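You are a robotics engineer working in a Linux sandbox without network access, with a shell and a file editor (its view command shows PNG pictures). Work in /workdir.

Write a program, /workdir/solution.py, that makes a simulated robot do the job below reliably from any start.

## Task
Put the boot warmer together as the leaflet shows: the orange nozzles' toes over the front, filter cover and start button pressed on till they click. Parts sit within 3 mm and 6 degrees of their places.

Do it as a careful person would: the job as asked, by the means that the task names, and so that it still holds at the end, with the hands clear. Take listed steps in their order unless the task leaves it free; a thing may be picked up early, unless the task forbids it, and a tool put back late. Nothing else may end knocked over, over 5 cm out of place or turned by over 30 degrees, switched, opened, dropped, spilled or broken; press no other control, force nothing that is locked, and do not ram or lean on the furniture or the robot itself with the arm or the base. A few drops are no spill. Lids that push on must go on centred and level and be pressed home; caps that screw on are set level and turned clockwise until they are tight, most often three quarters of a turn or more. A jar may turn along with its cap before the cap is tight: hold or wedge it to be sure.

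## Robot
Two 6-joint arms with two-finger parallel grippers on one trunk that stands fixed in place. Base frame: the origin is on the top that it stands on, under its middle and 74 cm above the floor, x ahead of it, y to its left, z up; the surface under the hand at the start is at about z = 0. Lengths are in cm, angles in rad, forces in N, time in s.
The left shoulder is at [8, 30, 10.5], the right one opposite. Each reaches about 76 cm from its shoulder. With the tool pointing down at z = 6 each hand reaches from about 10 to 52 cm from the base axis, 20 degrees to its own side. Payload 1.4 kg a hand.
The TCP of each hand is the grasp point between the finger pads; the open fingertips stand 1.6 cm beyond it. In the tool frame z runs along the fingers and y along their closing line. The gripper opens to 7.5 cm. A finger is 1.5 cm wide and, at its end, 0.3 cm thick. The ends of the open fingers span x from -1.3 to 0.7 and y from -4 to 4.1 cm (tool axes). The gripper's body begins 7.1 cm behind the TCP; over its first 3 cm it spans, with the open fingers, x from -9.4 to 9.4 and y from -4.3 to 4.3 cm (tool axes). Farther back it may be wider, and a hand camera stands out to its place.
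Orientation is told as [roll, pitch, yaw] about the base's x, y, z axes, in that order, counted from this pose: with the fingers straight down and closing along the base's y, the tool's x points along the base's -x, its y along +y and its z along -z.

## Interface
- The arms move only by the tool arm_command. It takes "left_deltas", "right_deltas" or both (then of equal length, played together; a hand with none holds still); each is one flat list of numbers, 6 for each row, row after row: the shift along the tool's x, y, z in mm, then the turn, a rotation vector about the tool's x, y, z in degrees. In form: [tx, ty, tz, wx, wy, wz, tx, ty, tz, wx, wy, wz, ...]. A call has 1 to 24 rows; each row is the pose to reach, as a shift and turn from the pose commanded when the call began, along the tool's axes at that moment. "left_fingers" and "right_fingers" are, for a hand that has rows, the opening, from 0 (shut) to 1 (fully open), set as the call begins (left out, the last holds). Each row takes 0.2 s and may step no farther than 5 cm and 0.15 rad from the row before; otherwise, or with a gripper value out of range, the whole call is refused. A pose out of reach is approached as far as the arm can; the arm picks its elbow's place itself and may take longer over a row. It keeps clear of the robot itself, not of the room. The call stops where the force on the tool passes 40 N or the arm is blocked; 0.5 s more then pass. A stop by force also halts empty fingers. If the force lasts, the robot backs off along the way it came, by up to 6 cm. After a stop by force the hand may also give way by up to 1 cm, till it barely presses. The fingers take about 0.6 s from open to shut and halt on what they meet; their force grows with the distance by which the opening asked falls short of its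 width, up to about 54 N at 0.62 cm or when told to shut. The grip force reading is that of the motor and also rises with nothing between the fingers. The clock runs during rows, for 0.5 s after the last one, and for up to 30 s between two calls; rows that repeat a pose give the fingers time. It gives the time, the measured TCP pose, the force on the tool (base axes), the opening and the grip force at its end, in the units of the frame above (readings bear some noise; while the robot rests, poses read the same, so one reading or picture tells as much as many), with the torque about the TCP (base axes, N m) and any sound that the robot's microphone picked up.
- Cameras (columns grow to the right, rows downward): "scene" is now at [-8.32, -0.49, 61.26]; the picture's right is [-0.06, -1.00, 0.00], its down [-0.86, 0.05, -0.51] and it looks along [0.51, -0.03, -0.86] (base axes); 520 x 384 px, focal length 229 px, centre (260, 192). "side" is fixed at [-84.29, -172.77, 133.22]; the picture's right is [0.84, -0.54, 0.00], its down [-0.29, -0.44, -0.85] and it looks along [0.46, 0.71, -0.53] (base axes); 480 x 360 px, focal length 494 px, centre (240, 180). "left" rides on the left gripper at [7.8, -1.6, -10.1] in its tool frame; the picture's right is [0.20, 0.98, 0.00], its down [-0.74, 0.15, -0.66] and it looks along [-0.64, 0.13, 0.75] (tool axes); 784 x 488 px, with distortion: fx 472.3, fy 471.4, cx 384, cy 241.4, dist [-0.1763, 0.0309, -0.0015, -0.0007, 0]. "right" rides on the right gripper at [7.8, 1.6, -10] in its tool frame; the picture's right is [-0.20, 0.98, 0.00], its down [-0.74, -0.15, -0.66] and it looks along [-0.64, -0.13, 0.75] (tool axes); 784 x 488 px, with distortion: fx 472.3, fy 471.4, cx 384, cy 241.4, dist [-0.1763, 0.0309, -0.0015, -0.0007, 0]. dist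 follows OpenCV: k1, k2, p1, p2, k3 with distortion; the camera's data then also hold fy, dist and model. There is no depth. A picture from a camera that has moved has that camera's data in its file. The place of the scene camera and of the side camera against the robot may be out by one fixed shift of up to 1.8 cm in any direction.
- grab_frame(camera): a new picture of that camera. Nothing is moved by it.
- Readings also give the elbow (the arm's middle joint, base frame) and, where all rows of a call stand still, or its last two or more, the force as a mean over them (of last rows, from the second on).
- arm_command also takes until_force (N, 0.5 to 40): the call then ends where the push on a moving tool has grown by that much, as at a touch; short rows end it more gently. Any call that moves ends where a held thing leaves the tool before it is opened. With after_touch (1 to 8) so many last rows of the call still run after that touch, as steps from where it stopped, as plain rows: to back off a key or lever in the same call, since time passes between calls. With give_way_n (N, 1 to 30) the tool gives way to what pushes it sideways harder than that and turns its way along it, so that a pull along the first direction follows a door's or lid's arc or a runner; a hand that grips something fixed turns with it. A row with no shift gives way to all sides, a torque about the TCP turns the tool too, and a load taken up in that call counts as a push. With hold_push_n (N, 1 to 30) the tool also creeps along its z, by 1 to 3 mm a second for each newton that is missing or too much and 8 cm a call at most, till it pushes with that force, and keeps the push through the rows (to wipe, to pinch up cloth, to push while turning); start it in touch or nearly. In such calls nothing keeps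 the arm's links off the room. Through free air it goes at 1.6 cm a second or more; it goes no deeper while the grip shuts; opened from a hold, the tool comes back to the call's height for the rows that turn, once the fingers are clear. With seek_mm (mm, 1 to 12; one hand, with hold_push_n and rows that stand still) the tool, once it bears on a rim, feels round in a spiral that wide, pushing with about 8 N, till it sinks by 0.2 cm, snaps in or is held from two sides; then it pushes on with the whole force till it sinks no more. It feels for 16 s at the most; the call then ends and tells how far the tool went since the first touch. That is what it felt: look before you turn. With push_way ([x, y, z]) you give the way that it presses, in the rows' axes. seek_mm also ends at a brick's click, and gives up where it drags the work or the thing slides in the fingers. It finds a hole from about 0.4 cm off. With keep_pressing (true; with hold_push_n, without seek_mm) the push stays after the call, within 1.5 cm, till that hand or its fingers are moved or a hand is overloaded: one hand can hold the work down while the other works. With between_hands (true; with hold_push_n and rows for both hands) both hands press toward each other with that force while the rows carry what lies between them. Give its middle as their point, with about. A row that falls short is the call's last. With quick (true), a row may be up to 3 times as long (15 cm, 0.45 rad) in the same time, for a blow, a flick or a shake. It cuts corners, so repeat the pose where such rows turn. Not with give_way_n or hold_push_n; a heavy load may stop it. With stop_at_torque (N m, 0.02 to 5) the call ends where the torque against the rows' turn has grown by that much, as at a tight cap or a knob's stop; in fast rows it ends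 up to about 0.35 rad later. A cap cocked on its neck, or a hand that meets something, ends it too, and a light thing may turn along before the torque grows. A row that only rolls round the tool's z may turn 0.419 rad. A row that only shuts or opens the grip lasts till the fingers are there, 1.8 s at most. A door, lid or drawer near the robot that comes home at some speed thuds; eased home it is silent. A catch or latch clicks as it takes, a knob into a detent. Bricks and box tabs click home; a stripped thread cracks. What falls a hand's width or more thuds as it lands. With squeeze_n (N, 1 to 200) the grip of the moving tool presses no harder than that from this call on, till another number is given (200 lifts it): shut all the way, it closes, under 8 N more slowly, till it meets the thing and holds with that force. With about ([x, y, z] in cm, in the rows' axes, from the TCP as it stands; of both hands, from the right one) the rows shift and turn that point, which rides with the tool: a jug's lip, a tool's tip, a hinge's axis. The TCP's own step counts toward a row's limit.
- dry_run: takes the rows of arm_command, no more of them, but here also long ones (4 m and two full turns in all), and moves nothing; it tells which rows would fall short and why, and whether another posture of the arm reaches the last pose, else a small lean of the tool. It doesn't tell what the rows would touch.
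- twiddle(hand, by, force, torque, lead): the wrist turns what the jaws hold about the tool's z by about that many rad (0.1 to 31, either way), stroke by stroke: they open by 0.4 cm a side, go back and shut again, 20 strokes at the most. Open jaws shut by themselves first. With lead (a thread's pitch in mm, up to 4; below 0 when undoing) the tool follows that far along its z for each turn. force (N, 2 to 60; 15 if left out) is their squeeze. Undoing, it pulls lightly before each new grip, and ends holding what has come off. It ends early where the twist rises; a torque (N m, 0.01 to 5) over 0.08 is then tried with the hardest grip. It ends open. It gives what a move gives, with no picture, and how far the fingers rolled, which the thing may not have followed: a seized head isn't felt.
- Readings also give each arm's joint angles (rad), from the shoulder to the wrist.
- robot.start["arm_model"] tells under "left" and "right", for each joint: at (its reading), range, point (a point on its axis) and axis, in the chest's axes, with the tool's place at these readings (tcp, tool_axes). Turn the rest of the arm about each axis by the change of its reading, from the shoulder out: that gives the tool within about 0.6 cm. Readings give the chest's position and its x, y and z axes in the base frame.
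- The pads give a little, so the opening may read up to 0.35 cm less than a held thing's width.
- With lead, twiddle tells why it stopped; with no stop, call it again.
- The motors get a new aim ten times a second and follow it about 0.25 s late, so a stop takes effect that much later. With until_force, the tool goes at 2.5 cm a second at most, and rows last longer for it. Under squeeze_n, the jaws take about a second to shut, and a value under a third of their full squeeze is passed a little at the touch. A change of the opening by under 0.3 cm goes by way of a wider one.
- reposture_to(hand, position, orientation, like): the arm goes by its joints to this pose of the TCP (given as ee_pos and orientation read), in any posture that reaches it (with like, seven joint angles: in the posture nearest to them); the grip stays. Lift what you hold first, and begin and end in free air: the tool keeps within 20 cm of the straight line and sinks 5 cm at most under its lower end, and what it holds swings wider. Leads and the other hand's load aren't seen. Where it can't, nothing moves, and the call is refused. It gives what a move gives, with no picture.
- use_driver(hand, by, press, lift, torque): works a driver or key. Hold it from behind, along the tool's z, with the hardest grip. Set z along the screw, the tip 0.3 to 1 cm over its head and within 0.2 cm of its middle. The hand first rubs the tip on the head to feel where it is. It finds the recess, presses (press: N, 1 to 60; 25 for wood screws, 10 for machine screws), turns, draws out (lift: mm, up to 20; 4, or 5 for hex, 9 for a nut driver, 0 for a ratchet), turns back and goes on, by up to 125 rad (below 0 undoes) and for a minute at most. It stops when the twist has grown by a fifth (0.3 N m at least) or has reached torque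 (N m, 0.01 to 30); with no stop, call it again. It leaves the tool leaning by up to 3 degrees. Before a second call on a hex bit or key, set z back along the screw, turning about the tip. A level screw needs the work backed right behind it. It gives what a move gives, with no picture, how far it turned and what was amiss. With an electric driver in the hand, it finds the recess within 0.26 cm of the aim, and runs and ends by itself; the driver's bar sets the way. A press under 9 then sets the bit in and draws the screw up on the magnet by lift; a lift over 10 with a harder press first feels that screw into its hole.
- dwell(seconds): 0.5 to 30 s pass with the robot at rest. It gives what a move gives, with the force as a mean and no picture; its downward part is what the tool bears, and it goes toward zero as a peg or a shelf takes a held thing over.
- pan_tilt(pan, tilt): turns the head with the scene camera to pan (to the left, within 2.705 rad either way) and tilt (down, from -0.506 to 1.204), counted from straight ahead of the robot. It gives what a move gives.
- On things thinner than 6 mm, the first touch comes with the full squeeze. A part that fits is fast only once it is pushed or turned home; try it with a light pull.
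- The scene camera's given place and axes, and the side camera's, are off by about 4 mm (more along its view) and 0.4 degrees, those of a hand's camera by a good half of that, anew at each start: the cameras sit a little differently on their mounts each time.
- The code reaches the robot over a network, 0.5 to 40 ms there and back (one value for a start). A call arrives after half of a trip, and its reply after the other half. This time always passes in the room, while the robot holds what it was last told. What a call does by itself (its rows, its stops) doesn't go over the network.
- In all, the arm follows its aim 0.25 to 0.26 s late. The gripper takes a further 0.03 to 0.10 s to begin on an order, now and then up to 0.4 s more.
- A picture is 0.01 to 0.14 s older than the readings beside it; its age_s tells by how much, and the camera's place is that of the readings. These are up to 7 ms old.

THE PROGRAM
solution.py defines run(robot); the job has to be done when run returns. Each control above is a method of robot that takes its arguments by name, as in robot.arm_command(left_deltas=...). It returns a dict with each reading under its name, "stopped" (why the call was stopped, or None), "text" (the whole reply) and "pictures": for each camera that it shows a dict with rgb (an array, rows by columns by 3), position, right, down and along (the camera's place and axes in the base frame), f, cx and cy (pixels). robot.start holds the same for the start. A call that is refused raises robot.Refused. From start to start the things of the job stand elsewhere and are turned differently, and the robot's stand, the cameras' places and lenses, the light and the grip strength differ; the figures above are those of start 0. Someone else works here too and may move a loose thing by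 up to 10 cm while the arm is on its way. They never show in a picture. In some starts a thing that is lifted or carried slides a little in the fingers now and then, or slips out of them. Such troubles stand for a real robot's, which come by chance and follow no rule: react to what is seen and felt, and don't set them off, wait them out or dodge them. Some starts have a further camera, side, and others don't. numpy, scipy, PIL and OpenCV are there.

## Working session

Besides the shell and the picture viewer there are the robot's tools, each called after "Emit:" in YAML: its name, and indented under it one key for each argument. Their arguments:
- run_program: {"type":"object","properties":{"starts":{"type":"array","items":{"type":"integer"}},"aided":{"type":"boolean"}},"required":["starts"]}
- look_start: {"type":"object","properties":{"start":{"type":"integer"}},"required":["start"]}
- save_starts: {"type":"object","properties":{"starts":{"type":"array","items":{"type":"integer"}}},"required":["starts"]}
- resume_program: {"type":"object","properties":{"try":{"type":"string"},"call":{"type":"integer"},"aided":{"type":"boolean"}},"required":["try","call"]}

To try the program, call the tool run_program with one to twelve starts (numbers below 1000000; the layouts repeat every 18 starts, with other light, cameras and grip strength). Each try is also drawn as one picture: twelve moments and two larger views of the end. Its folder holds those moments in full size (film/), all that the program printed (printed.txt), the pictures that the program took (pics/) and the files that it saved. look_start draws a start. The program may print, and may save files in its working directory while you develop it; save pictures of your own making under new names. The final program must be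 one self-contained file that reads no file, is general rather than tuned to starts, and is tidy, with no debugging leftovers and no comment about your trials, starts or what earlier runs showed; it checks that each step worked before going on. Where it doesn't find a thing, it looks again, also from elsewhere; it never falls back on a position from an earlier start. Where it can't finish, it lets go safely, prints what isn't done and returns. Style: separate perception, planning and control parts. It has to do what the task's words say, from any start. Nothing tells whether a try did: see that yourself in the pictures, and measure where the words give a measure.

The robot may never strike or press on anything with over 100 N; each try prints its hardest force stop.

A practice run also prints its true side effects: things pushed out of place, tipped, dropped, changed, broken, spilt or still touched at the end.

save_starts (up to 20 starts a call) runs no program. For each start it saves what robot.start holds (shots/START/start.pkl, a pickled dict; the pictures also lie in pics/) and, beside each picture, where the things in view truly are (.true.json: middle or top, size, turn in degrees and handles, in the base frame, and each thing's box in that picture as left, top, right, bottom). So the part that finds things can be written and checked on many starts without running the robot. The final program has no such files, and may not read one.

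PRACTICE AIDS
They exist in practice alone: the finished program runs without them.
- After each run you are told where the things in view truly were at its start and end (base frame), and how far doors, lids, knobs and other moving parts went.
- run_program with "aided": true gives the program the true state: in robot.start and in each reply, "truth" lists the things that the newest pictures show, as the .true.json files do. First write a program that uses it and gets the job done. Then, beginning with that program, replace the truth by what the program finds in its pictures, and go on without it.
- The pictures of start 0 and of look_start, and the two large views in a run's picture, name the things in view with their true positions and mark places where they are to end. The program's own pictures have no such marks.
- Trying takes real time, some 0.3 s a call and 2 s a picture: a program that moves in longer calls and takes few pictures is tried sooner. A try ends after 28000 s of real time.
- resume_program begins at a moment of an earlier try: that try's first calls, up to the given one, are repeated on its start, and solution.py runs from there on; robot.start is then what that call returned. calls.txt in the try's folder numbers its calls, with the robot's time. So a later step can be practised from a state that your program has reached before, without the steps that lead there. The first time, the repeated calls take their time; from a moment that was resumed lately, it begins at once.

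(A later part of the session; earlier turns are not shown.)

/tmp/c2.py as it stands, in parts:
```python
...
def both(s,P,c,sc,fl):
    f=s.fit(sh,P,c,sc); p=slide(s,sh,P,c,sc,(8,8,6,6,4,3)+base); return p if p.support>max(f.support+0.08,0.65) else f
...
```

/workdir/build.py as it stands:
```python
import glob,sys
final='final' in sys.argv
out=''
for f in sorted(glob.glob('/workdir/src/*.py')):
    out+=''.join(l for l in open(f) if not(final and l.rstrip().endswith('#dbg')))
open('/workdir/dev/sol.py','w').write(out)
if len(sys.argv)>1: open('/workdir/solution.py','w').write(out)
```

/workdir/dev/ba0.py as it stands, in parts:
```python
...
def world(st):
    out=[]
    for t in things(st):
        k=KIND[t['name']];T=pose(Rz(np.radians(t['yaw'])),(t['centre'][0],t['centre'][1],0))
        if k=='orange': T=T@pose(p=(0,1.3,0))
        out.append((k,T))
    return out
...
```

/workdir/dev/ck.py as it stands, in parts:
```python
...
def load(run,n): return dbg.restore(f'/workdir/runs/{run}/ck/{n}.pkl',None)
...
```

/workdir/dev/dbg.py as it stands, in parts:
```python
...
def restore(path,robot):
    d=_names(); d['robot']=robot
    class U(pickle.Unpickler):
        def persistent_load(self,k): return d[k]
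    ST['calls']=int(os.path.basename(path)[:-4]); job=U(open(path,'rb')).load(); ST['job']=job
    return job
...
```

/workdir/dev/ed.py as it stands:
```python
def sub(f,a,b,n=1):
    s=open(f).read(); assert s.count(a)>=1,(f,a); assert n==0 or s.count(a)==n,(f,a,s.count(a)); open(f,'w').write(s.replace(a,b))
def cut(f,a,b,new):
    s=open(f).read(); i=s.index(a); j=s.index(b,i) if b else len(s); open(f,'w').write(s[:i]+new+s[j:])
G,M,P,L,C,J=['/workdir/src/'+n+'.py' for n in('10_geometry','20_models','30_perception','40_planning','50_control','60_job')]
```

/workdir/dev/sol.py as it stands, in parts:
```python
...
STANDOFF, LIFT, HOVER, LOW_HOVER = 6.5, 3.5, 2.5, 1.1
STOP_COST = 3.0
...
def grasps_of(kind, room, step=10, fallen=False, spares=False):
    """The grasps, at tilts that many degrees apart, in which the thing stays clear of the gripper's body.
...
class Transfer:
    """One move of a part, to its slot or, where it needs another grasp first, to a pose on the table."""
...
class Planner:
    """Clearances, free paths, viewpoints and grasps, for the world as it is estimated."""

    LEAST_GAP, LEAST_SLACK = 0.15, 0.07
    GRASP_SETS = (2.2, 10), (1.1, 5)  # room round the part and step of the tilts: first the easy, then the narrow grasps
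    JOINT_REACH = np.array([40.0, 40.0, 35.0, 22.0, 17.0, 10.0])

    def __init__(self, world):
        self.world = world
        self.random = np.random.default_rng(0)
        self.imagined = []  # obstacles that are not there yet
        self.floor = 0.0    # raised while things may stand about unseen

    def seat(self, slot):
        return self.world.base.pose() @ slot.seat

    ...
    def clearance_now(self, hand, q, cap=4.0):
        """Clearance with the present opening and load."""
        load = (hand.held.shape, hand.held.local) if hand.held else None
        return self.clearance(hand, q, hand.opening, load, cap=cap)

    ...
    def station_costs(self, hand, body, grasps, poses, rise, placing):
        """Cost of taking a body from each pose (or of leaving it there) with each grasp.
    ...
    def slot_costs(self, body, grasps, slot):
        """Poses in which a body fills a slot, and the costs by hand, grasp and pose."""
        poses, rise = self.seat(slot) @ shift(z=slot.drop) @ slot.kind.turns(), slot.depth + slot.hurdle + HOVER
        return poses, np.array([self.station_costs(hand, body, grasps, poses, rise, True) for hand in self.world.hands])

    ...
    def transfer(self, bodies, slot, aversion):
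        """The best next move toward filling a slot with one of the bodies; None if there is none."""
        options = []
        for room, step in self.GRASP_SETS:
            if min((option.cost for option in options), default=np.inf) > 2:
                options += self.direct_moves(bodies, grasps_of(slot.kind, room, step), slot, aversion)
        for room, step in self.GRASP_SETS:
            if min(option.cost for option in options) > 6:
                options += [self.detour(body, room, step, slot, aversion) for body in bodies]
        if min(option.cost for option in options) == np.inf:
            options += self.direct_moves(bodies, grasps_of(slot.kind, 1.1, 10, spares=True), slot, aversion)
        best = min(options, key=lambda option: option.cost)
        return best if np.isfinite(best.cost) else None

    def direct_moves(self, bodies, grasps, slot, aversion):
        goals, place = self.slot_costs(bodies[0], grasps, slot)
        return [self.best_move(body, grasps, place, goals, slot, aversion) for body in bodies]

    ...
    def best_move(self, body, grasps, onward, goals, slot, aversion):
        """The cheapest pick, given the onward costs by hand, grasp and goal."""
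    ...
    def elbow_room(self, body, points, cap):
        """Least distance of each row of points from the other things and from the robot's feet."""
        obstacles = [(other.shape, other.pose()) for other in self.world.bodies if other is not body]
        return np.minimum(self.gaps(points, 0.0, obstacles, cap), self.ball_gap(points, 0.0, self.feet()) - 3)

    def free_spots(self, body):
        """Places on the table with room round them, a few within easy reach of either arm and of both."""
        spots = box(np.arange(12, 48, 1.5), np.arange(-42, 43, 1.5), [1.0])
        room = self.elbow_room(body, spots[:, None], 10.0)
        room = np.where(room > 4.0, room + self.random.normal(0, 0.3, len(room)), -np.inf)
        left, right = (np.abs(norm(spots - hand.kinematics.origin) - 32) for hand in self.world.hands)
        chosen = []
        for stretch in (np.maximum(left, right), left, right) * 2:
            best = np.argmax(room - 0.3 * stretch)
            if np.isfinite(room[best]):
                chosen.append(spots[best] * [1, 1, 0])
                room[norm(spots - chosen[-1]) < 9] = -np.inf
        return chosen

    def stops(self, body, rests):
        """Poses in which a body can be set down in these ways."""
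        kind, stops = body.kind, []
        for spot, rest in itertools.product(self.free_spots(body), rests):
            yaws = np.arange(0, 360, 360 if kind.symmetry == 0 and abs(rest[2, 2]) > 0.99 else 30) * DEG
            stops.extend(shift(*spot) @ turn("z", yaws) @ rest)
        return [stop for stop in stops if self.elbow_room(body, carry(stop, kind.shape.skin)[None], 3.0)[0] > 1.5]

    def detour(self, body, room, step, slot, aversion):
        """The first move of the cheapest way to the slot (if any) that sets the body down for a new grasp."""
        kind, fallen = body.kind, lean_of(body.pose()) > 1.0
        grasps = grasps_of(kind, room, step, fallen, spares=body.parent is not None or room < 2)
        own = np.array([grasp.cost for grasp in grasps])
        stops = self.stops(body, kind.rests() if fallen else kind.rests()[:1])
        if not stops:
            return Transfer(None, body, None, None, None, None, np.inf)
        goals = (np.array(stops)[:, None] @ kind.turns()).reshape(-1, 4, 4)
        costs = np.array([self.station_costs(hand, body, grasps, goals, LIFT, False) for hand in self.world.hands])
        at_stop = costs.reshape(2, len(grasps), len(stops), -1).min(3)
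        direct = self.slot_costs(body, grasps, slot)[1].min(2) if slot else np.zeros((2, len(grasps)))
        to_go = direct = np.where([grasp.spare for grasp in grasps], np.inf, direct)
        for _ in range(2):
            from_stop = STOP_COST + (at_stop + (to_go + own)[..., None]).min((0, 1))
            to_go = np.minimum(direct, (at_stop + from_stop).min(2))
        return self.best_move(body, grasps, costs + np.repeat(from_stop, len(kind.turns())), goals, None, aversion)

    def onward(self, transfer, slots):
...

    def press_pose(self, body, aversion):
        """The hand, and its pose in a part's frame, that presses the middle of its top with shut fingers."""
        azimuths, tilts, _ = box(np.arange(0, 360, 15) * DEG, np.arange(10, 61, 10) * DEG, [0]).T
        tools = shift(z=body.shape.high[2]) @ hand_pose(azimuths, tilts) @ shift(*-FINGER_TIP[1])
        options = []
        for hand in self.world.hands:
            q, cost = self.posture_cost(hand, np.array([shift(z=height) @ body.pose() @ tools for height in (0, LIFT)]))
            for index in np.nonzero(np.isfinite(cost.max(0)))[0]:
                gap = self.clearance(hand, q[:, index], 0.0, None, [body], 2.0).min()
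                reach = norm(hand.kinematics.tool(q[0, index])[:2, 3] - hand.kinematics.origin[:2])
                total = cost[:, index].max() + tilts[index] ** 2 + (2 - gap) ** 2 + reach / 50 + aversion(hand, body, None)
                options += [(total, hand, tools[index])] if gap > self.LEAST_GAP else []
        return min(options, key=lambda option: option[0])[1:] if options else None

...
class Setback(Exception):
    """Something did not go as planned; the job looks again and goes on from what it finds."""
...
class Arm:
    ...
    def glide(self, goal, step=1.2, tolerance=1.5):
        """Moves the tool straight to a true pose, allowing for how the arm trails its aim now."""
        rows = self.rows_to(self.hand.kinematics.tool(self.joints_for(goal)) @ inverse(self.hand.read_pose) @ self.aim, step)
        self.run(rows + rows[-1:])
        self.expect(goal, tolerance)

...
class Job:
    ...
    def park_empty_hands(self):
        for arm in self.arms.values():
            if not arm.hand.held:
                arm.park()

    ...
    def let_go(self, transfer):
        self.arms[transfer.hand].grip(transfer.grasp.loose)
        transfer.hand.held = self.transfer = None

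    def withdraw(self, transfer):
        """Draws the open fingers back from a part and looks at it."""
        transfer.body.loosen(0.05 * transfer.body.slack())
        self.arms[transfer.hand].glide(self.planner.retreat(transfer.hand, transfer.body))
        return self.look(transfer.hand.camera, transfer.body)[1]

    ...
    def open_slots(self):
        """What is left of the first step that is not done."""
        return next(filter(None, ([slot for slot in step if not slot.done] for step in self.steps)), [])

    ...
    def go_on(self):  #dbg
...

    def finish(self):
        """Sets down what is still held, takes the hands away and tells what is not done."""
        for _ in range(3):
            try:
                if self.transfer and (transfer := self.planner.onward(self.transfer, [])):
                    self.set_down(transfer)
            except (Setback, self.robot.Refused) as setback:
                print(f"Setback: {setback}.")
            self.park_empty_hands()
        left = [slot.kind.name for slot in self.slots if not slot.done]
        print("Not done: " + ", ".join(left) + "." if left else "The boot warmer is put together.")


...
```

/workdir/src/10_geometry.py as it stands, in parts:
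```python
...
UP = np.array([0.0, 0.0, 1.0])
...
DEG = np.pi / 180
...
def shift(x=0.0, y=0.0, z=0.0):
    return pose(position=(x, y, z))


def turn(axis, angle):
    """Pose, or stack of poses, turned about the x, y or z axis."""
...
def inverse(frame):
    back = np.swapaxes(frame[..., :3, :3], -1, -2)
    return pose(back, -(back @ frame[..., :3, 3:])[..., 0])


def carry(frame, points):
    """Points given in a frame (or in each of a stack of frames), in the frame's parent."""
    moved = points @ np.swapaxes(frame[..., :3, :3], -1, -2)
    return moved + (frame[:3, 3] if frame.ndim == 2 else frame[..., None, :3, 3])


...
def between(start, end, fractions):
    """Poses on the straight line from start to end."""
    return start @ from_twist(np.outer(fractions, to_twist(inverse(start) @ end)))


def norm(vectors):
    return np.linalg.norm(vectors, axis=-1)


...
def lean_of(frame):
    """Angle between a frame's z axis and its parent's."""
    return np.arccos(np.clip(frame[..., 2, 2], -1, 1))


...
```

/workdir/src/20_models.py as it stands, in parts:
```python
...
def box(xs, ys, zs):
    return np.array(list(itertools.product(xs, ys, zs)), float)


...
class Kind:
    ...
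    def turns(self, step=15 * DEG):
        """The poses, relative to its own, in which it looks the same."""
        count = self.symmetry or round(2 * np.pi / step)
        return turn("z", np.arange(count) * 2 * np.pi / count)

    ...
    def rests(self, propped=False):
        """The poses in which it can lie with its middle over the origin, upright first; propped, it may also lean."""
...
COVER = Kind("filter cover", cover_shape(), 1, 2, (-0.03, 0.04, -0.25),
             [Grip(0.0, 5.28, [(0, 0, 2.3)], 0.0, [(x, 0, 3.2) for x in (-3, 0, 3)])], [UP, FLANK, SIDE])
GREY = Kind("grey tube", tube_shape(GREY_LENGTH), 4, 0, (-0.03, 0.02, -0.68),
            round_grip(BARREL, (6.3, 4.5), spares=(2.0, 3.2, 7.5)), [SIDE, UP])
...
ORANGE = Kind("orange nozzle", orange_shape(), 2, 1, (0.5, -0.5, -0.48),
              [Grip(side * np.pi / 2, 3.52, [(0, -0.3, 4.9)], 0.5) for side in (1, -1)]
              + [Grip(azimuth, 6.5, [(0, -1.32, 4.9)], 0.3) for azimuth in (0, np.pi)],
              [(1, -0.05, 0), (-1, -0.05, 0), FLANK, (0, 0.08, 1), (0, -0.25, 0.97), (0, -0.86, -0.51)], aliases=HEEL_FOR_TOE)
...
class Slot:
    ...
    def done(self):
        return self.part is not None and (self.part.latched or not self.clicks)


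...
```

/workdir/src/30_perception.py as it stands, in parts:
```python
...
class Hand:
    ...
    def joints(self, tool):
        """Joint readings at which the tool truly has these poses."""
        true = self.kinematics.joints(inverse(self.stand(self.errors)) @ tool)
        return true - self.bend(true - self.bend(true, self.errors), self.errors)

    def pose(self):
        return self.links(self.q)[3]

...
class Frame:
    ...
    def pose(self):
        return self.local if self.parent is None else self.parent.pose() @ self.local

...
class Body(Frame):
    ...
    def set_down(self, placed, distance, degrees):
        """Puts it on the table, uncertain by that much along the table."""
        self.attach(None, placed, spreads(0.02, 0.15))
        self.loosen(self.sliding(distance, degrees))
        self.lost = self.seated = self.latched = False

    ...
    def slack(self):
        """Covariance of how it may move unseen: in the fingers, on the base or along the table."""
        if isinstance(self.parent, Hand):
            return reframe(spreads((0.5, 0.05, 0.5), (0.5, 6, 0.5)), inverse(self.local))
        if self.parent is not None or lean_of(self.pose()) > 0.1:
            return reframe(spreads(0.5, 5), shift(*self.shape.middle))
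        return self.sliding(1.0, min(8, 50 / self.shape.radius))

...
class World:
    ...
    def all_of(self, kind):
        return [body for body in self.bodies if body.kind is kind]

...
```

```bash
cd /workdir/dev && python3 - <<'E'
from ed import *
sub(L,'''    JOINT_REACH = np.array([40.0, 40.0, 35.0, 22.0, 17.0, 10.0])
''','''    JOINT_REACH = np.array([40.0, 40.0, 35.0, 22.0, 17.0, 10.0])
    TABLE_SPOTS = box(np.arange(12, 48, 1.5), np.arange(-42, 43, 1.5), [0.0])
''')
cut(L,'    def free_spots(self, body):','    def press_pose','''    def free_spots(self, body):
        """Places on the table with room round them, a few within easy reach of either arm and of both."""
        spots = self.TABLE_SPOTS
        room = self.elbow_room(body, spots[:, None] + UP, 10.0)
        room = np.where(room > 4.0, room + self.random.normal(0, 0.3, len(room)), -np.inf)
        left, right = (np.abs(norm(spots + UP - hand.kinematics.origin) - 32) for hand in self.world.hands)
        chosen = []
        for stretch in (np.maximum(left, right), left, right) * 2:
            best = np.argmax(room - 0.3 * stretch)
            if np.isfinite(room[best]):
                chosen.append(best)
                room[norm(spots - spots[best]) < 9] = -np.inf
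        return spots[chosen]

    def stops(self, body, rests, anywhere=0):
        """Poses in which a body can be set down in these ways: at the free spots, or that many from all over the table."""
        kind = body.kind
        spots = self.random.permutation(self.TABLE_SPOTS)[:600] if anywhere else self.free_spots(body)
        ways = [turn("z", yaw * DEG) @ rest for rest in rests
                for yaw in range(0, 360, 360 if kind.symmetry == 0 and abs(rest[2, 2]) > 0.99 else 30)]
        stops = (pose(position=spots)[:, None] @ np.array(ways)).reshape(-1, 4, 4)
        stops = stops[self.elbow_room(body, carry(stops, kind.shape.skin), 3.0) > 1.5]
        return self.random.permutation(stops)[:anywhere] if anywhere else stops

    def detour(self, body, room, step, slot, aversion, anywhere=0):
        """The first move of the cheapest way to the slot (if any) that sets the body down for a new grasp."""
        kind, fallen = body.kind, lean_of(body.pose()) > 1.0
        grasps = grasps_of(kind, room, step, fallen, spares=body.parent is not None or room < 2)
        own = np.array([grasp.cost for grasp in grasps])
        stops = self.stops(body, kind.rests() if fallen else kind.rests()[:1], anywhere)
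        if not len(stops):
            return Transfer(None, body, None, None, None, None, np.inf)
        goals = (stops[:, None] @ kind.turns()).reshape(-1, 4, 4)
        costs = np.array([self.station_costs(hand, body, grasps, goals, LIFT, False) for hand in self.world.hands])
        at_stop = costs.reshape(2, len(grasps), len(stops), -1).min(3)
        direct = self.slot_costs(body, grasps, slot)[1].min(2) if slot else np.zeros((2, len(grasps)))
        to_go = direct = np.where([grasp.spare for grasp in grasps], np.inf, direct)
        for _ in range(2):
            from_stop = STOP_COST + (at_stop + (to_go + own)[..., None]).min((0, 1))
            to_go = np.minimum(direct, (at_stop + from_stop).min(2))
        return self.best_move(body, grasps, costs + np.repeat(from_stop, len(kind.turns())), goals, None, aversion)

    def onward(self, transfer, slots):
        """The best goal for a held part as it now sits in the fingers: one of the slots, else the table."""
        hand, body = transfer.hand, transfer.body
        grasp = replace(transfer.grasp, tool=inverse(body.local))

        def move(slot, places):
            goals = (places[:, None] @ body.kind.turns()).reshape(-1, 4, 4)
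            rise = slot.depth + slot.hurdle + HOVER if slot else LIFT
            costs = self.station_costs(hand, body, [grasp], shift(z=0.7) @ goals, rise, True)[0]
            costs += 0 if slot else 6 + 4 * lean_of(goals)
            return replace(transfer, grasp=grasp, goal=goals[np.argmin(costs)], slot=slot, cost=costs.min())

        moves = [move(slot, self.seat(slot)[None]) for slot in slots if slot.kind is body.kind]
        for anywhere in (0, 300):
            if len(stops := self.stops(body, body.kind.rests(), anywhere)):
                moves.append(move(None, stops))
            if any(np.isfinite(option.cost) for option in moves):
                return min(moves, key=lambda option: option.cost)
        return None

    def lowest(self, hand):
        """The pose straight below in which a held part just comes to touch what is under it."""
        tools = between(hand.pose(), shift(z=-30) @ hand.pose(), np.linspace(0, 1, 121))
        q = hand.joints(tools)
        reached = max(int(np.cumprod(hand.kinematics.slack(q) > 0).sum()), 1)
        return tools[max(int(np.cumprod(self.clearance_now(hand, q[:reached]) > 0).sum()) - 1, 0)]

''')
sub(L,'''            options += self.direct_moves(bodies, grasps_of(slot.kind, 1.1, 10, spares=True), slot, aversion)
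''','''            options += self.direct_moves(bodies, grasps_of(slot.kind, 1.1, 10, spares=True), slot, aversion)
        if min(option.cost for option in options) == np.inf:
            options += [self.detour(body, 1.1, 10, slot, aversion, anywhere=60) for body in bodies]
''')
cut(J,'    def finish(self):','        left = [slot','''    def put_aside(self):
        if transfer := self.planner.onward(self.transfer, []):
            self.set_down(transfer)

    def put_straight_down(self):
        transfer = self.transfer
        try:
            self.arms[transfer.hand].glide(self.planner.lowest(transfer.hand), 0.6)
        finally:
            self.let_go(transfer)
            transfer.body.set_down(transfer.body.pose(), 1.0, 10)
        self.withdraw(transfer)

    def finish(self):
        """Sets down what is still held, takes the hands away and tells what is not done."""
        for way in (self.put_aside, self.put_aside, self.put_straight_down):
            try:
                if self.transfer:
                    way()
            except (Setback, self.robot.Refused) as setback:
                print(f"Setback: {setback}.")
            self.park_empty_hands()
''')
E
cd .. && python3 build.py && cd dev && grep -n "def set_down" -A12 ../src/30_perception.py; grep -n "def give_up" -A12 ../src/30_perception.py; grep -n "def box" -A5 ../src/10_geometry.py ../src/20_models.py; cat > /tmp/a.py <<'E'
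from ck import *
J=load('040_start247',36); W=J.world; T=J.transfer; h=T.hand; b=T.body; P=J.planner
for k in range(12):
    t=time.time(); m=P.onward(T,J.open_slots()); print(m and (dbg.tw(m.goal).round(0),round(m.cost,1),m.slot is not None),round(time.time()-t,2))
print(dbg.tw(h.pose()).round(1),dbg.tw(P.lowest(h)).round(1))
for body in W.bodies:
    if body.kind.grips and body is not b:
        t=time.time(); s=P.stops(body,body.kind.rests(),300); print(body.kind.name,len(body.shape.skin),len(s),round(time.time()-t,2),end='; ')
import resource; print(resource.getrusage(0).ru_maxrss/1e3)
P.free_spots=lambda body: P.TABLE_SPOTS[[]]
print(P.stops(b,b.kind.rests()).shape)
for kind in (GREY,ORANGE,COVER):
    body=W.all_of(kind)[0]; slot=[s for s in J.slots if s.kind is kind][0]
    t=time.time(); m=P.detour(body,1.1,10,slot,J.aversion,60); print(kind.name,m.cost,time.time()-t)
print(resource.getrusage(0).ru_maxrss/1e3)
E
PYTHONPATH=.:$PYTHONPATH python3 /tmp/a.py
```

```text
349:    def set_down(self, placed, distance, degrees):
350-        """Puts it on the table, uncertain by that much along the table."""
351-        self.attach(None, placed, spreads(0.02, 0.15))
352-        self.loosen(self.sliding(distance, degrees))
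353-        self.lost = self.seated = self.latched = False
354-
355-    def pin(self, base, seat):
356-        """Takes it to sit on a seat in the base's frame, where it has little play but to turn."""
357-        yaw = yaw_of(inverse(base.pose() @ seat) @ self.pose())
358-        keyed = self.kind.symmetry == 2
359-        self.attach(base, seat @ turn("z", np.pi * np.round(yaw / np.pi) if keyed else yaw),
360-                    spreads((0.05, 0.05, 0.06), (0.2, 0.2, 0.4 if keyed else 4)))
361-        self.lost, self.seated = False, True
694:    def give_up(self, body):
695-        """Takes it that a close look has not borne a body out."""
696-        body.lost = True
697-        self.phantoms.append((body.kind, body.middle()))
698-
699-    def disproofs(self, kind, point):
700-        """How often a close look has not found that kind at a point."""
701-        return sum(what is kind and norm(spot - point) < max(1.5, 0.3 * kind.shape.radius) for what, spot in self.phantoms)
702-
703-    def sight(self, camera, data):
704-        picture = Picture(data)
705-        camera.take(picture)
706-        return Sight(picture, camera, self)
../src/20_models.py:16:def box(xs, ys, zs):
../src/20_models.py-17-    return np.array(list(itertools.product(xs, ys, zs)), float)
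../src/20_models.py-18-
../src/20_models.py-19-
../src/20_models.py-20-def rounded(points, radius):
../src/20_models.py-21-    """Corners of the hull of balls about the points."""
--
../src/20_models.py:147:    def box_distance(self, points):
../src/20_models.py-148-        """Signed distance of points from the box that encloses the whole shape."""
../src/20_models.py-149-        beyond = np.abs(points - self.middle) - (self.high - self.low) / 2
../src/20_models.py-150-        return norm(np.maximum(beyond, 0)) + np.minimum(beyond.max(-1), 0)
../src/20_models.py-151-
../src/20_models.py-152-
(array([18., 42.,  0.,  0.,  0., 90.]), np.float64(6.1), False) 0.8
(array([18., 42.,  0.,  0.,  0., 90.]), np.float64(6.1), False) 0.64
(array([ 16.,   0.,   0.,  -0.,  -0., -90.]), np.float64(7.5), False) 0.02
(array([ 16.,   0.,   0.,  -0.,  -0., -90.]), np.float64(7.5), False) 0.02
(array([18., 38.,  0.,  0.,  0., 90.]), np.float64(6.1), False) 0.57
(array([20., 42.,  0.,  0.,  0., 90.]), np.float64(6.1), False) 0.53
(array([18., 42.,  0.,  0.,  0., 90.]), np.float64(6.1), False) 0.73
(array([ 16.,   2.,   0.,  -0.,  -0., -90.]), np.float64(7.5), False) 0.02
(array([18., 40.,  0.,  0.,  0., 90.]), np.float64(6.1), False) 0.67
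(array([ 16.,   0.,   0.,  -0.,  -0., -90.]), np.float64(7.5), False) 0.03
(array([ 16.,   0.,   0.,  -0.,  -0., -90.]), np.float64(7.5), False) 0.03
(array([ 16.,   0.,   0.,  -0.,  -0., -90.]), np.float64(7.5), False) 0.03
[ 34.6  -5.4  11.5 120.6 120.7 -12.3] [ 34.6  -5.4   7.8 120.6 120.7 -12.3]
teal nozzle 92 300 1.3; teal nozzle 92 300 1.19; orange nozzle 68 300 3.35; cedar cartridge 88 300 0.5; air filter 80 300 0.53; grey tube 64 300 0.42; black tube 112 300 0.86; orange nozzle 68 300 3.01; grey tube 64 300 0.45; grey tube 64 300 0.32; black tube 112 300 0.6; grey tube 64 300 0.36; start button 56 300 0.39; filter cover 63 300 1.4; 1311.088
(0, 4, 4)
grey tube 4.124740164944635 89.13653326034546
orange nozzle 6.244987257379902 6.171784162521362
filter cover 8.179292508503273 9.923397779464722
1311.088
```

```bash
cd /workdir/dev && python3 - <<'E'
from ed import *
sub(L,'''        kind = body.kind
        spots = self.random.permutation(self.TABLE_SPOTS)[:600] if anywhere else self.free_spots(body)
        ways = [turn("z", yaw * DEG) @ rest for rest in rests
                for yaw in range(0, 360, 360 if kind.symmetry == 0 and abs(rest[2, 2]) > 0.99 else 30)]
''','''        kind = body.kind
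        ways = [turn("z", yaw * DEG) @ rest for rest in rests
                for yaw in range(0, 360, 360 if kind.symmetry == 0 and abs(rest[2, 2]) > 0.99 else 30)]
        spots = self.random.permutation(self.TABLE_SPOTS)[:400000 // len(ways) // len(kind.shape.skin)] if anywhere else self.free_spots(body)
''')
sub(L,'''        spots = self.random.permutation(self.TABLE_SPOTS)[:400000 // len(ways) // len(kind.shape.skin)] if anywhere else self.free_spots(body)
''','''        affordable = 400000 // (len(ways) * len(kind.shape.skin))
        spots = self.random.permutation(self.TABLE_SPOTS)[:affordable] if anywhere else self.free_spots(body)
''')
sub(L,'anywhere=60','anywhere=40')
E
cd .. && python3 build.py && cd dev && sed -i 's/J.aversion,60/J.aversion,40/; s/for kind in (GREY,ORANGE,COVER)/for kind in (ORANGE,COVER)/' /tmp/a.py && PYTHONPATH=.:$PYTHONPATH python3 /tmp/a.py; cat > exp.py <<'E'
def experiment(robot):
    job=dbg.restore('/workdir/runs/040_start247/ck/36.pkl',robot)
    job.planner.free_spots=lambda body: job.planner.TABLE_SPOTS[[]]
    dbg.checkpoint=lambda job: None
    job.MOST_ROUNDS=1
    try: job.go_on()
    except Impasse as e: print(e)
    del job.planner.free_spots
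    job.MOST_ROUNDS=2
    try: job.go_on()
    except Impasse as e: print(e)
    job.finish()
E
cd ..; python3 build.py dev; grep -n "reposture\|dwell" runs/040_start247/calls.txt | head; tail -1 runs/040_start247/calls.txt; sed -n '60,70p' runs/040_start247/calls.txt
```

```text
(array([18., 42.,  0.,  0.,  0., 90.]), np.float64(6.1), False) 0.58
(array([ 16.,   2.,   0.,  -0.,  -0., -90.]), np.float64(7.5), False) 0.02
(array([ 16.,   0.,   0.,  -0.,  -0., -90.]), np.float64(7.5), False) 0.02
(array([ 46.,  14.,   0.,  -0.,  -0., -90.]), np.float64(6.3), False) 0.4
(array([18., 38.,  0.,  0.,  0., 90.]), np.float64(6.1), False) 0.38
(array([20., 42.,  0.,  0.,  0., 90.]), np.float64(6.1), False) 0.4
(array([18., 42.,  0.,  0.,  0., 90.]), np.float64(6.1), False) 0.4
(array([18., 42.,  0.,  0.,  0., 90.]), np.float64(6.1), False) 0.53
(array([ 16.,   0.,   0.,  -0.,  -0., -90.]), np.float64(7.5), False) 0.02
(array([20., 42.,  0.,  0.,  0., 90.]), np.float64(6.1), False) 0.48
(array([ 16.,   0.,   0.,  -0.,  -0., -90.]), np.float64(7.5), False) 0.03
(array([ 16.,   0.,   0.,  -0.,  -0., -90.]), np.float64(7.5), False) 0.02
[ 34.6  -5.4  11.5 120.6 120.7 -12.3] [ 34.6  -5.4   7.8 120.6 120.7 -12.3]
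teal nozzle 92 300 0.27; teal nozzle 92 300 0.28; orange nozzle 68 300 0.26; cedar cartridge 88 300 0.26; air filter 80 300 0.27; grey tube 64 300 0.36; black tube 112 300 0.27; orange nozzle 68 300 0.32; grey tube 64 300 0.29; grey tube 64 300 0.28; black tube 112 300 0.27; grey tube 64 300 0.28; start button 56 300 0.34; filter cover 63 300 0.32; 259.372
(0, 4, 4)
orange nozzle 5.91703118512787 3.9014108180999756
filter cover 6.143335798086545 6.505974292755127
259.372
6:6 9.6 s reposture_to
8:8 12.9 s reposture_to
17:17 42.1 s reposture_to
25:25 59.3 s reposture_to
32:32 76.3 s reposture_to
33:33 77.3 s dwell
34:34 78.0 s reposture_to
35:35 78.7 s reposture_to
44:44 110.0 s reposture_to
52:52 127.6 s reposture_to
77 168.6 s reposture_to
60 139.4 s arm_command
61 141.1 s arm_command
62 142.5 s arm_command
63 142.5 s grab_frame
64 148.0 s arm_command
65 148.0 s grab_frame
66 149.8 s arm_command
67 149.8 s grab_frame
68 154.2 s arm_command
69 154.2 s grab_frame
70 156.4 s arm_command
```

Emit:
resume_program:
  try: "040_start247"
  call: 65
  aided: true

```text
start 247: the program ran to its end; ended at 344 s after 96 calls; force stops 0; side effects: none; picture: runs/041_start247/film.png
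truly, at the start (base frame, cm): boot warmer base middle [30.8, -4.4, 3.6], turned -90.0 degrees; drip pan middle [19.9, 17.7, 0.8], turned 0.0 degrees; long grey tube middle [41.6, 37.1, 5.2], turned 133.0 degrees; long grey tube middle [28.7, 40.9, 5.2], turned 74.0 degrees; long grey tube middle [44.4, -12.3, 5.2], turned 164.0 degrees; long grey tube middle [9.3, -6.1, 5.2], turned -50.0 degrees; short black tube middle [39.3, 19.2, 3.7], turned -120.0 degrees; orange boot nozzle middle [22.5, 24.6, 3.2], turned -94.0 degrees; teal glove nozzle middle [35.4, 26.9, 3.4], turned -86.0 degrees; short black tube middle [4.2, -16.1, 3.7], turned -73.0 degrees; orange boot nozzle middle [38.4, -29.0, 3.2], turned 105.0 degrees; teal glove nozzle middle [27.7, -23.9, 3.4], turned 97.0 degrees; air filter middle [14.8, -15.9, 1.6], turned -109.0 degrees; cedar cartridge middle [25.8, -38.1, 1.6], turned -52.0 degrees; filter cover middle [16.4, -46.3, 1.9], turned 83.0 degrees; start button middle [29.6, 26.5, 0.9], turned -13.0 degrees
truly, at the end (base frame, cm): boot warmer base middle [30.8, -4.4, 3.6], turned -90.0 degrees; drip pan middle [35.0, -4.5, 5.8], turned 90.0 degrees; long grey tube middle [41.6, 37.1, 5.2], turned 133.0 degrees; long grey tube middle [28.7, 40.9, 5.2], turned 74.0 degrees; long grey tube middle [44.4, -12.3, 5.2], turned 164.0 degrees; long grey tube middle [9.3, -6.1, 5.2], turned -50.0 degrees; short black tube middle [39.3, 19.2, 3.7], turned -120.0 degrees; orange boot nozzle middle [22.5, 24.6, 3.2], turned -94.0 degrees; teal glove nozzle middle [35.4, 26.9, 3.4], turned -86.0 degrees; short black tube middle [4.2, -16.1, 3.7], turned -73.0 degrees; orange boot nozzle middle [38.4, -29.0, 3.2], turned 105.0 degrees; teal glove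 nozzle middle [27.7, -23.9, 3.4], turned 97.0 degrees; air filter middle [26.1, 4.8, 6.6], turned -46.0 degrees; cedar cartridge middle [26.0, 0.2, 6.6], turned 32.0 degrees; filter cover middle [16.4, -46.3, 1.9], turned 83.0 degrees; start button middle [29.6, 26.5, 0.9], turned -13.0 degrees
The drip pan has fallen.
Setback: the left arm cannot follow its path.
there were too many setbacks
there were too many setbacks
Not done: start button, filter cover, grey tube, grey tube, grey tube, grey tube, teal nozzle, teal nozzle, black tube, black tube, orange nozzle, orange nozzle.
```

```bash
cd /workdir && head -40 runs/041_start247/log.txt | cut -c1-230; sed -n 62,72p runs/041_start247/calls.txt
```

```text
#37 147 l n3 [19.23 10.87 14.6 ] lag [-15.44  16.73   2.79] [-3.  -3.9 68.3] F [-1  0  0] o0.0 g44 {'n': 40, 'fingers': 0.0}  
#38 149 l n24 [ 8.87  8.29 15.41] lag [0. 0. 0.] [0. 0. 0.] F [ 0 -2  1] o0.0 g44   
SETBACK in park the left arm cannot follow its path
#39 LOOK 0 scene base:0.84/0.6 pan:0.71/0.2? grey:0.80/1.0 black:0.83/1.0 grey:0.86/0.9 cover:0.97/0.7 orang:0.96/1.0 teal:0.99/1.0 air:0.92/1.0 cedar:0.97/1.0 | err base[ 0.04 -1.15 -0.12]t0/0.1 pan[ 2.56 -5.52 -0.02]t0/0.0 LOST:
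FOUND base[30.8 -5.6  3.5]t0 leafl[59.7 -7.6 12.5]t0 teal[ 27.7 -25.    3.4]t0 teal[35.4 25.8  3.4]t0 orang[ 38.4 -30.1   3.2]t0 cedar[ 25.9 -39.3   1.6]t0 air[ 14.8 -17.2   1.6]t0 grey[41.6 36.1  5.2]t0 black[39.4 18.1  3.7]t0 or
#40 156 l n12 [12.78 15.48 17.03] lag [-0.01  0.05  0.15] [ 0.5 -0.4  0.3] F [ 0 -2  1] o7.5 g0 {'fingers': 1.0}  
#41 LOOK 1 left pan:0.61/0.5? base:0.87/0.8 orang:0.91/1.0 grey:0.94/0.7 grey:0.99/0.2 teal:0.96/1.0 black:0.94/0.6 grey:0.89/0.8 butto:0.89/0.5 air:0.85/0.7 cedar:0.98/1.0 | err base[ 0.03 -1.14 -0.12]t0/0.1 pan[ 2.56 -5.52 -0.02
FOUND MISSING ['drip pan']
#42 187 l n17 [33.28 42.43 39.61] lag [ 0.05  0.17 -0.31] [-0.4  0.4  0.3] F [1 2 4] o7.5 g0   
#43 188 l n0 [33.29 42.34 39.66] lag [ 0.06  0.08 -0.26] [-0.4  0.3  0.2] F [1 0 0] o7.5 g0   
#44 193 r n23 [16.2  -0.64 16.63] lag [-0.08  0.02 -0.06] [ 0.5 -0.4 -0.3] F [ 0 -2 -1] o7.5 g0 {'fingers': 1.0}  
#45 LOOK 2 right base:0.87/0.2 pan:0.94/0.8? orang:0.97/0.3 black:0.97/0.6 grey:0.94/0.9 teal:1.00/1.0 butto:0.99/1.0 | err base[ 0.03 -1.15 -0.12]t0/0.1
FOUND pan[16.9 15.2  0.8]t0 MISSING []
#46 199 r n23 [ 34.55 -44.06  37.51] lag [-0.04  0.27 -0.15] [-0.  -0.   0.6] F [ 1  2 -1] o7.5 g0   
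#47 200 r n0 [ 34.64 -44.16  37.57] lag [ 0.05  0.16 -0.09] [-0.   0.1  0.3] F [ 0 -2  1] o7.5 g0   
TRANSFER drip pan right at [16.9 15.2  0. ] -> slot [35.  -5.5  5. ] lean 0 tilt 20 wide 7.5 cost 0.8 real 158s
#48 206 r n24 [19.76 13.58 10.84] lag [-0.21 -0.07  0.13] [0.4 0.3 0.1] F [ -2 -10  -4] o7.5 g0 {'fingers': 1.0}  
#49 208 r n3 [14.22 15.27  8.51] lag [-0.06  0.16  0.51] [0.4 0.1 0.1] F [-1 -7 -2] o7.5 g0 {'fingers': 1.0}  
#50 LOOK 3 right pan:0.96/0.6 base:0.85/0.4 orang:0.95/0.3 grey:1.00/0.2 black:0.96/1.0 | err base[ 0.03 -1.14 -0.13]t0/0.0
  pick moved 0.03 aside 0.18 back 2.5
#51 210 r n5 [15.51 14.96  3.71] lag [-0.21  0.   -0.05] [-0.3  0.2 -0.2] F [0 3 1] o7.5 g0   
#52 LOOK 4 right pan:0.96/0.7 base:0.86/0.3 orang:0.91/0.1 black:0.96/1.0 | err base[ 0.03 -1.14 -0.13]t0/0.0
  pick moved 0.06 aside 0.44 back 0.0
#53 212 r n3 [16.62 15.    1.98] lag [-0.08 -0.13  0.04] [-0.4  0.1 -0.1] F [ 0 -1 -1] o7.5 g0   
#54 213 r n2 [16.67 15.19  1.86] lag [ 0.13 -0.08 -0.  ] [-0.1 -0.  -0.2] F [ -1 -10  -2] o7.5 g0   
#55 214 r n2 [16.45 15.26  2.01] lag [0.11 0.04 0.12] [ 0.1 -0.1 -0.1] F [ 0 -2  0] o7.5 g0   
#56 215 r n2 [16.44 15.16  1.88] lag [0.08 0.06 0.1 ] [ 0.1 -0.2  0. ] F [1 2 1] o7.5 g0   
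#57 216 r n3 [16.44 15.15  1.78] lag [ 0.07  0.05 -0.01] [ 0.1 -0.2 -0.2] F [0 1 0] o5.56 g35 {'n': 40, 'fingers': 0.0}  
#58 218 r n4 [16.41 14.92  4.63] lag [ 0.03 -0.17 -0.69] [-0.6 -0.1 -0.1] F [ 0  1 -2] o5.56 g34   
#59 LOOK 5 right pan:0.93/0.6 base:0.91/0.3 orang:0.92/0.6 grey:0.92/0.4 black:0.96/0.5 | err base[ 0.02 -1.14 -0.13]t0/0.0 pan[-0.06 -1.16 -0.02]t1/1.1
#60 223 r n16 [34.79 -5.65 11.06] lag [-0.17  0.04 -0.51] [-0.6  0.5 -0.2] F [2 1 0] o5.56 g34   
#61 LOOK 6 right pan:0.93/0.6 base:0.88/0.2 black:0.79/0.3 grey:0.94/0.2 grey:0.91/0.4 teal:0.95/0.3 | err base[-0.   -1.14 -0.13]t0/0.0 pan[ 0.   -1.21  0.02]t1/0.6
#62 225 r n3 [35.19 -5.82  9.69] lag [-0.02 -0.07 -0.31] [-0.7  0.4 -0. ] F [1 0 0] o5.56 g35   
#63 LOOK 7 right pan:0.94/0.6 base:0.98/0.2 black:0.87/0.6 grey:0.96/0.2 grey:0.93/0.5 teal:0.99/0.4 | err base[-0.02 -1.14 -0.12]t0/0.1 pan[ 0.02 -1.28 -0.03]t0/0.1
#64 226 r n2 [35.02 -5.64  9.41] lag [-0.04 -0.05 -0.25] [-0.6  0.4  0.5] F [5 3 1] o5.56 g35   
#65 228 r n5 [34.93 -5.75  8.23] lag [-0.07 -0.07 -0.26] [-0.5  0.2  0.4] F [8 6 2] o5.56 g35   
#66 230 r n6 [34.96 -5.78  7.09] lag [-0.07 -0.14  0.14] [-0.1 -0.1  0. ] F [ 0  1 -1] o5.56 g35   
#67 LOOK 8 right base:0.86/0.5 pan:0.90/0.5 black:0.97/0.7 grey:0.91/0.4 teal:0.97/0.3 butto:1.00/0.3 | err base[ 0.02 -1.15 -0.12]t0/0.1 pan[ 0.04 -1.14 -0.05]t1/0.8
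  misfit drip pan 0.09 0.34 0.8
#68 232 r n3 [35.01 -5.72  7.05] lag [-0.1  -0.1   0.11] [-0.2 -0.1  0.2] F [-1 -2 -1] o6.85 g0 {'fingers': 0.92}  
62 142.5 s arm_command
63 142.5 s grab_frame
64 146.0 s arm_command
65 146.0 s grab_frame
66 147.1 s arm_command
67 148.9 s arm_command
68 148.9 s grab_frame
69 155.5 s arm_command
70 155.5 s grab_frame
71 187.1 s arm_command
72 187.8 s reposture_to
```

```bash
cd /workdir && cat > dev/exp.py <<'E'
def experiment(robot):
    job=dbg.restore('/workdir/runs/039_start247/ck/4.pkl',robot)
    P=job.planner
    dbg.checkpoint=lambda job: None
    def refuse(transfer): raise Setback('test')
    job.insert=refuse
    onward=P.onward
    P.onward=lambda transfer,slots: onward(transfer,[])
    P.free_spots=lambda body: P.TABLE_SPOTS[[]]
    job.MOST_ROUNDS=2
    try: job.go_on()
    except Impasse as e: print(e)
    del P.free_spots
    P.onward=lambda transfer,slots: None
    job.MOST_ROUNDS=5
    try: job.go_on()
    except Impasse as e: print(e)
    job.finish()
E
```

```text
(no output)
```

Emit:
resume_program:
  try: "039_start247"
  call: 4
  aided: true

```text
start 247: the program ran to its end; ended at 151 s after 70 calls; force stops 0; side effects: none; picture: runs/042_start247/film.png
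truly, at the start (base frame, cm): boot warmer base middle [30.8, -4.4, 3.6], turned -90.0 degrees; drip pan middle [19.9, 17.7, 0.8], turned 0.0 degrees; long grey tube middle [41.6, 37.1, 5.2], turned 133.0 degrees; long grey tube middle [28.7, 40.9, 5.2], turned 74.0 degrees; long grey tube middle [44.4, -12.3, 5.2], turned 164.0 degrees; long grey tube middle [9.3, -6.1, 5.2], turned -50.0 degrees; short black tube middle [39.3, 19.2, 3.7], turned -120.0 degrees; orange boot nozzle middle [22.5, 24.6, 3.2], turned -94.0 degrees; teal glove nozzle middle [35.4, 26.9, 3.4], turned -86.0 degrees; short black tube middle [4.2, -16.1, 3.7], turned -73.0 degrees; orange boot nozzle middle [38.4, -29.0, 3.2], turned 105.0 degrees; teal glove nozzle middle [27.7, -23.9, 3.4], turned 97.0 degrees; air filter middle [14.8, -15.9, 1.6], turned -109.0 degrees; cedar cartridge middle [25.8, -38.1, 1.6], turned -52.0 degrees; filter cover middle [16.4, -46.3, 1.9], turned 83.0 degrees; start button middle [29.6, 26.5, 0.9], turned -13.0 degrees
truly, at the end (base frame, cm): boot warmer base middle [30.8, -4.4, 3.6], turned -90.0 degrees; drip pan middle [16.6, 10.3, 0.8], turned -90.0 degrees; long grey tube middle [41.6, 37.1, 5.2], turned 133.0 degrees; long grey tube middle [28.7, 40.9, 5.2], turned 74.0 degrees; long grey tube middle [44.4, -12.3, 5.2], turned 164.0 degrees; long grey tube middle [9.3, -6.1, 5.2], turned -50.0 degrees; short black tube middle [39.3, 19.2, 3.7], turned -120.0 degrees; orange boot nozzle middle [22.9, 24.6, 3.2], turned -90.0 degrees; teal glove nozzle middle [35.4, 26.9, 3.4], turned -86.0 degrees; short black tube middle [4.2, -16.1, 3.7], turned -73.0 degrees; orange boot nozzle middle [38.4, -29.0, 3.2], turned 105.0 degrees; teal glove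 nozzle middle [27.7, -23.9, 3.4], turned 97.0 degrees; air filter middle [14.8, -15.9, 1.6], turned -109.0 degrees; cedar cartridge middle [25.8, -38.1, 1.6], turned -52.0 degrees; filter cover middle [16.4, -46.3, 1.9], turned 83.0 degrees; start button middle [29.6, 26.5, 0.9], turned -13.0 degrees
Setback: test.
there were too many setbacks
Setback: test.
there is no place for the drip pan
Not done: drip pan, cedar cartridge, air filter, start button, filter cover, grey tube, grey tube, grey tube, grey tube, teal nozzle, teal nozzle, black tube, black tube, orange nozzle, orange nozzle.
```

```bash
cd /workdir && grep -v LOOK runs/042_start247/log.txt | tail -52 | cut -c1-190
```

```text
#22 55 l n11 [27.46 10.9  15.13] lag [ 0.03 -0.02 -0.08] [0.2 0.2 0.2] F [ 1 -1  2] o7.5 g0   
#24 60 l n20 [32.77 43.44 39.39] lag [-0.08  0.06 -0.37] [ 0.   0.7 -0.1] F [ 0 -1 -2] o7.5 g0   
#25 61 l n0 [32.81 43.41 39.4 ] lag [-0.04  0.03 -0.36] [ 0.   0.7 -0.1] F [-1  0 -2] o7.5 g0   
TRANSFER drip pan left at [19.9 17.6 -0. ] -> slot [35.  -4.5  5. ] lean 0 tilt 30 wide 6.7 cost 3.4 real 97s
#26 68 l n17 [16.32 17.34  7.58] lag [ 0.17 -0.29  0.12] [-0.2 -0.1 -0.4] F [1 1 0] o6.71 g0 {'fingers': 0.89}  
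  pick moved 0.06 aside 0.32 back 2.5
#28 70 l n5 [17.83 17.74  4.05] lag [ 0.01 -0.1   0.15] [-0.2 -0.3  0.1] F [ 1 -2  4] o6.71 g0   
  pick moved 0.11 aside 0.17 back 0.0
#30 73 l n4 [19.24 17.73  1.87] lag [0.05 0.06 0.14] [ 0.2 -0.5  0.1] F [-2  0  4] o6.69 g0   
#31 74 l n2 [19.21 17.7   1.87] lag [-0.01  0.18  0.19] [ 0.3 -0.3  0.2] F [-1  4  3] o6.67 g0   
#32 74 l n2 [19.24 17.68  1.89] lag [-0.05  0.28  0.26] [ 0.7  0.  -0.1] F [0 1 3] o6.69 g0   
#33 76 l n3 [19.32 17.57  1.91] lag [0.03 0.17 0.27] [ 0.4 -0.  -0.2] F [0 0 3] o5.55 g35 {'n': 40, 'fingers': 0.0}  
#34 78 l n4 [19.18 17.73  4.57] lag [-0.11  0.33 -0.57] [0.4 0.2 0.2] F [ 0  0 -4] o5.56 g35   
SETBACK test
#36 80 l n3 [19.22 17.68  4.54] lag [-0.1   0.33 -0.56] [0.4 0.2 0.2] F [ 1  0 -4] o5.56 g35 {'n': 40, 'fingers': 0.0}  
#37 82 l n9 [18.18 16.52 10.77] lag [ 0.32 -0.86 -0.01] [-2.7 -0.4  1.2] F [ 1  0 -2] o5.55 g34   
FOUND cover[ 16.7 -46.5   1.9]t0 MISSING []
TRANSFER drip pan left at [18.7 16.4  9. ] -> table [16.5 10.5  0. ] lean 0 tilt 26 wide 6.7 cost 6.1 real 128s
#39 89 l n24 [16.47 10.99  5.24] lag [ 0.01  0.14 -0.07] [ 0.3 -0.1  0. ] F [ 0 -1  0] o5.54 g34   
#41 92 l n7 [16.23 10.56  3.24] lag [-0.15  0.2  -0.36] [ 0.2  0.4 -0.3] F [ 0  3 -2] o5.54 g33   
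#42 92 l n2 [16.54 10.38  2.89] lag [-0.1   0.04 -0.22] [-0.   0.4 -0.1] F [ 0 -1  1] o5.54 g33   
#43 94 l n3 [16.56 10.4   2.59] lag [-0.03 -0.09  0.06] [-0.3  0.4  0.2] F [ 0 -1  3] o5.54 g34   
#44 95 l n3 [16.5  10.44  2.51] lag [-0.09 -0.05 -0.01] [0.1 0.2 0.2] F [-1  0  0] o6.73 g0 {'fingers': 0.89}  
#45 97 l n7 [16.31 12.24  8.53] lag [-0.21  0.02 -0.26] [ 0.3 -0.   0.2] F [ 0  0 -1] o6.73 g0   
#47 102 l n21 [32.98 43.55 39.72] lag [ 0.07  0.08 -0.09] [ 0.1  0.6 -0.3] F [1 1 6] o6.73 g0   
#48 103 l n0 [32.89 43.49 39.84] lag [-0.02  0.03  0.03] [ 0.3  0.1 -0.1] F [1 0 4] o6.73 g0   
TRANSFER drip pan right at [16.7 10.3 -0. ] -> slot [35.1 -4.5  5. ] lean 0 tilt 5 wide 6.7 cost 2.0 real 164s
#50 112 r n24 [16.88  9.93  8.38] lag [ 0.2   0.25 -0.03] [ 0.3 -0.2 -0.4] F [-1 -4 -1] o6.71 g0 {'fingers': 0.89}  
#51 113 r n1 [16.87  9.94  8.39] lag [ 0.2   0.26 -0.01] [ 0.5 -0.2 -0.5] F [ 0 -3 -2] o6.71 g0 {'fingers': 0.89}  
  pick moved 0.02 aside 0.54 back 2.5
#53 115 r n5 [16.51  9.78  4.54] lag [-0.01 -0.06  0.11] [-0.  -0.2 -0.3] F [0 0 1] o6.71 g0   
  pick moved 0.10 aside 0.34 back 0.0
#55 117 r n4 [16.83 10.43  2.07] lag [0.04 0.03 0.29] [ 0.1 -0.1 -0.3] F [1 0 1] o6.71 g0   
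#56 118 r n2 [16.67 10.39  1.65] lag [-0.02  0.09  0.01] [ 0.1  0.2 -0. ] F [2 4 1] o6.71 g0   
#57 119 r n2 [16.76 10.32  1.64] lag [ 0.01  0.09 -0.28] [-0.   0.2  0.2] F [0 2 0] o6.71 g0   
#58 120 r n2 [16.8  10.14  1.87] lag [ 0.09 -0.11 -0.34] [-0.4  0.3 -0.2] F [ 2 10 -1] o6.71 g0   
#59 121 r n3 [16.71 10.16  1.85] lag [-0.   -0.08 -0.36] [-0.5  0.2 -0.1] F [ 1 -1  0] o5.55 g35 {'n': 40, 'fingers': 0.0}  
#60 123 r n4 [16.76 10.08  5.14] lag [ 0.06 -0.16 -0.58] [-0.7  0.3 -0.2] F [ 0  0 -2] o5.55 g35   
SETBACK test
#62 125 r n3 [16.75 10.17  5.09] lag [ 0.06 -0.15 -0.57] [-0.7  0.3 -0.2] F [ 0  0 -2] o5.55 g35 {'n': 40, 'fingers': 0.0}  
#63 127 r n9 [16.73 10.03 11.7 ] lag [ 0.06 -0.01  0.05] [ 0.2  0.  -0.1] F [-1 -4 -2] o5.55 g35   
IMPASSE there is no place for the drip pan
#65 128 r n3 [16.68 10.1  11.7 ] lag [ 0.06 -0.01  0.05] [ 0.2  0.  -0.1] F [-1 -3 -2] o5.55 g35 {'n': 40, 'fingers': 0.0}  
IMPASSE there is no place for the drip pan
#67 130 r n3 [16.69 10.1  11.7 ] lag [ 0.06 -0.01  0.05] [ 0.2  0.  -0.1] F [-1 -3 -3] o5.55 g35 {'n': 40, 'fingers': 0.0}  
IMPASSE there is no place for the drip pan
#69 132 r n9 [16.66  9.92  7.01] lag [-0.   -0.16 -0.42] [-0.9  0.3 -0.2] F [1 3 0] o5.55 g34   
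#70 134 r n3 [16.67  9.92  7.05] lag [ 0.01 -0.15 -0.38] [-0.7  0.3 -0.2] F [1 3 0] o6.65 g0 {'fingers': 0.89}  
  RETREAT not free drip pan
#71 135 r n4 [16.71 10.13 11.  ] lag [0.04 0.08 0.09] [ 0.4 -0.   0. ] F [0 2 1] o6.65 g0   
#73 150 r n24 [ 34.66 -43.15  37.65] lag [ 0.02  0.25 -0.1 ] [-0.   0.4  0.2] F [1 0 3] o6.65 g0   
#74 151 r n0 [ 34.6  -43.33  37.68] lag [-0.04  0.06 -0.06] [-0.1  0.3 -0. ] F [0 0 1] o6.65 g0   
```

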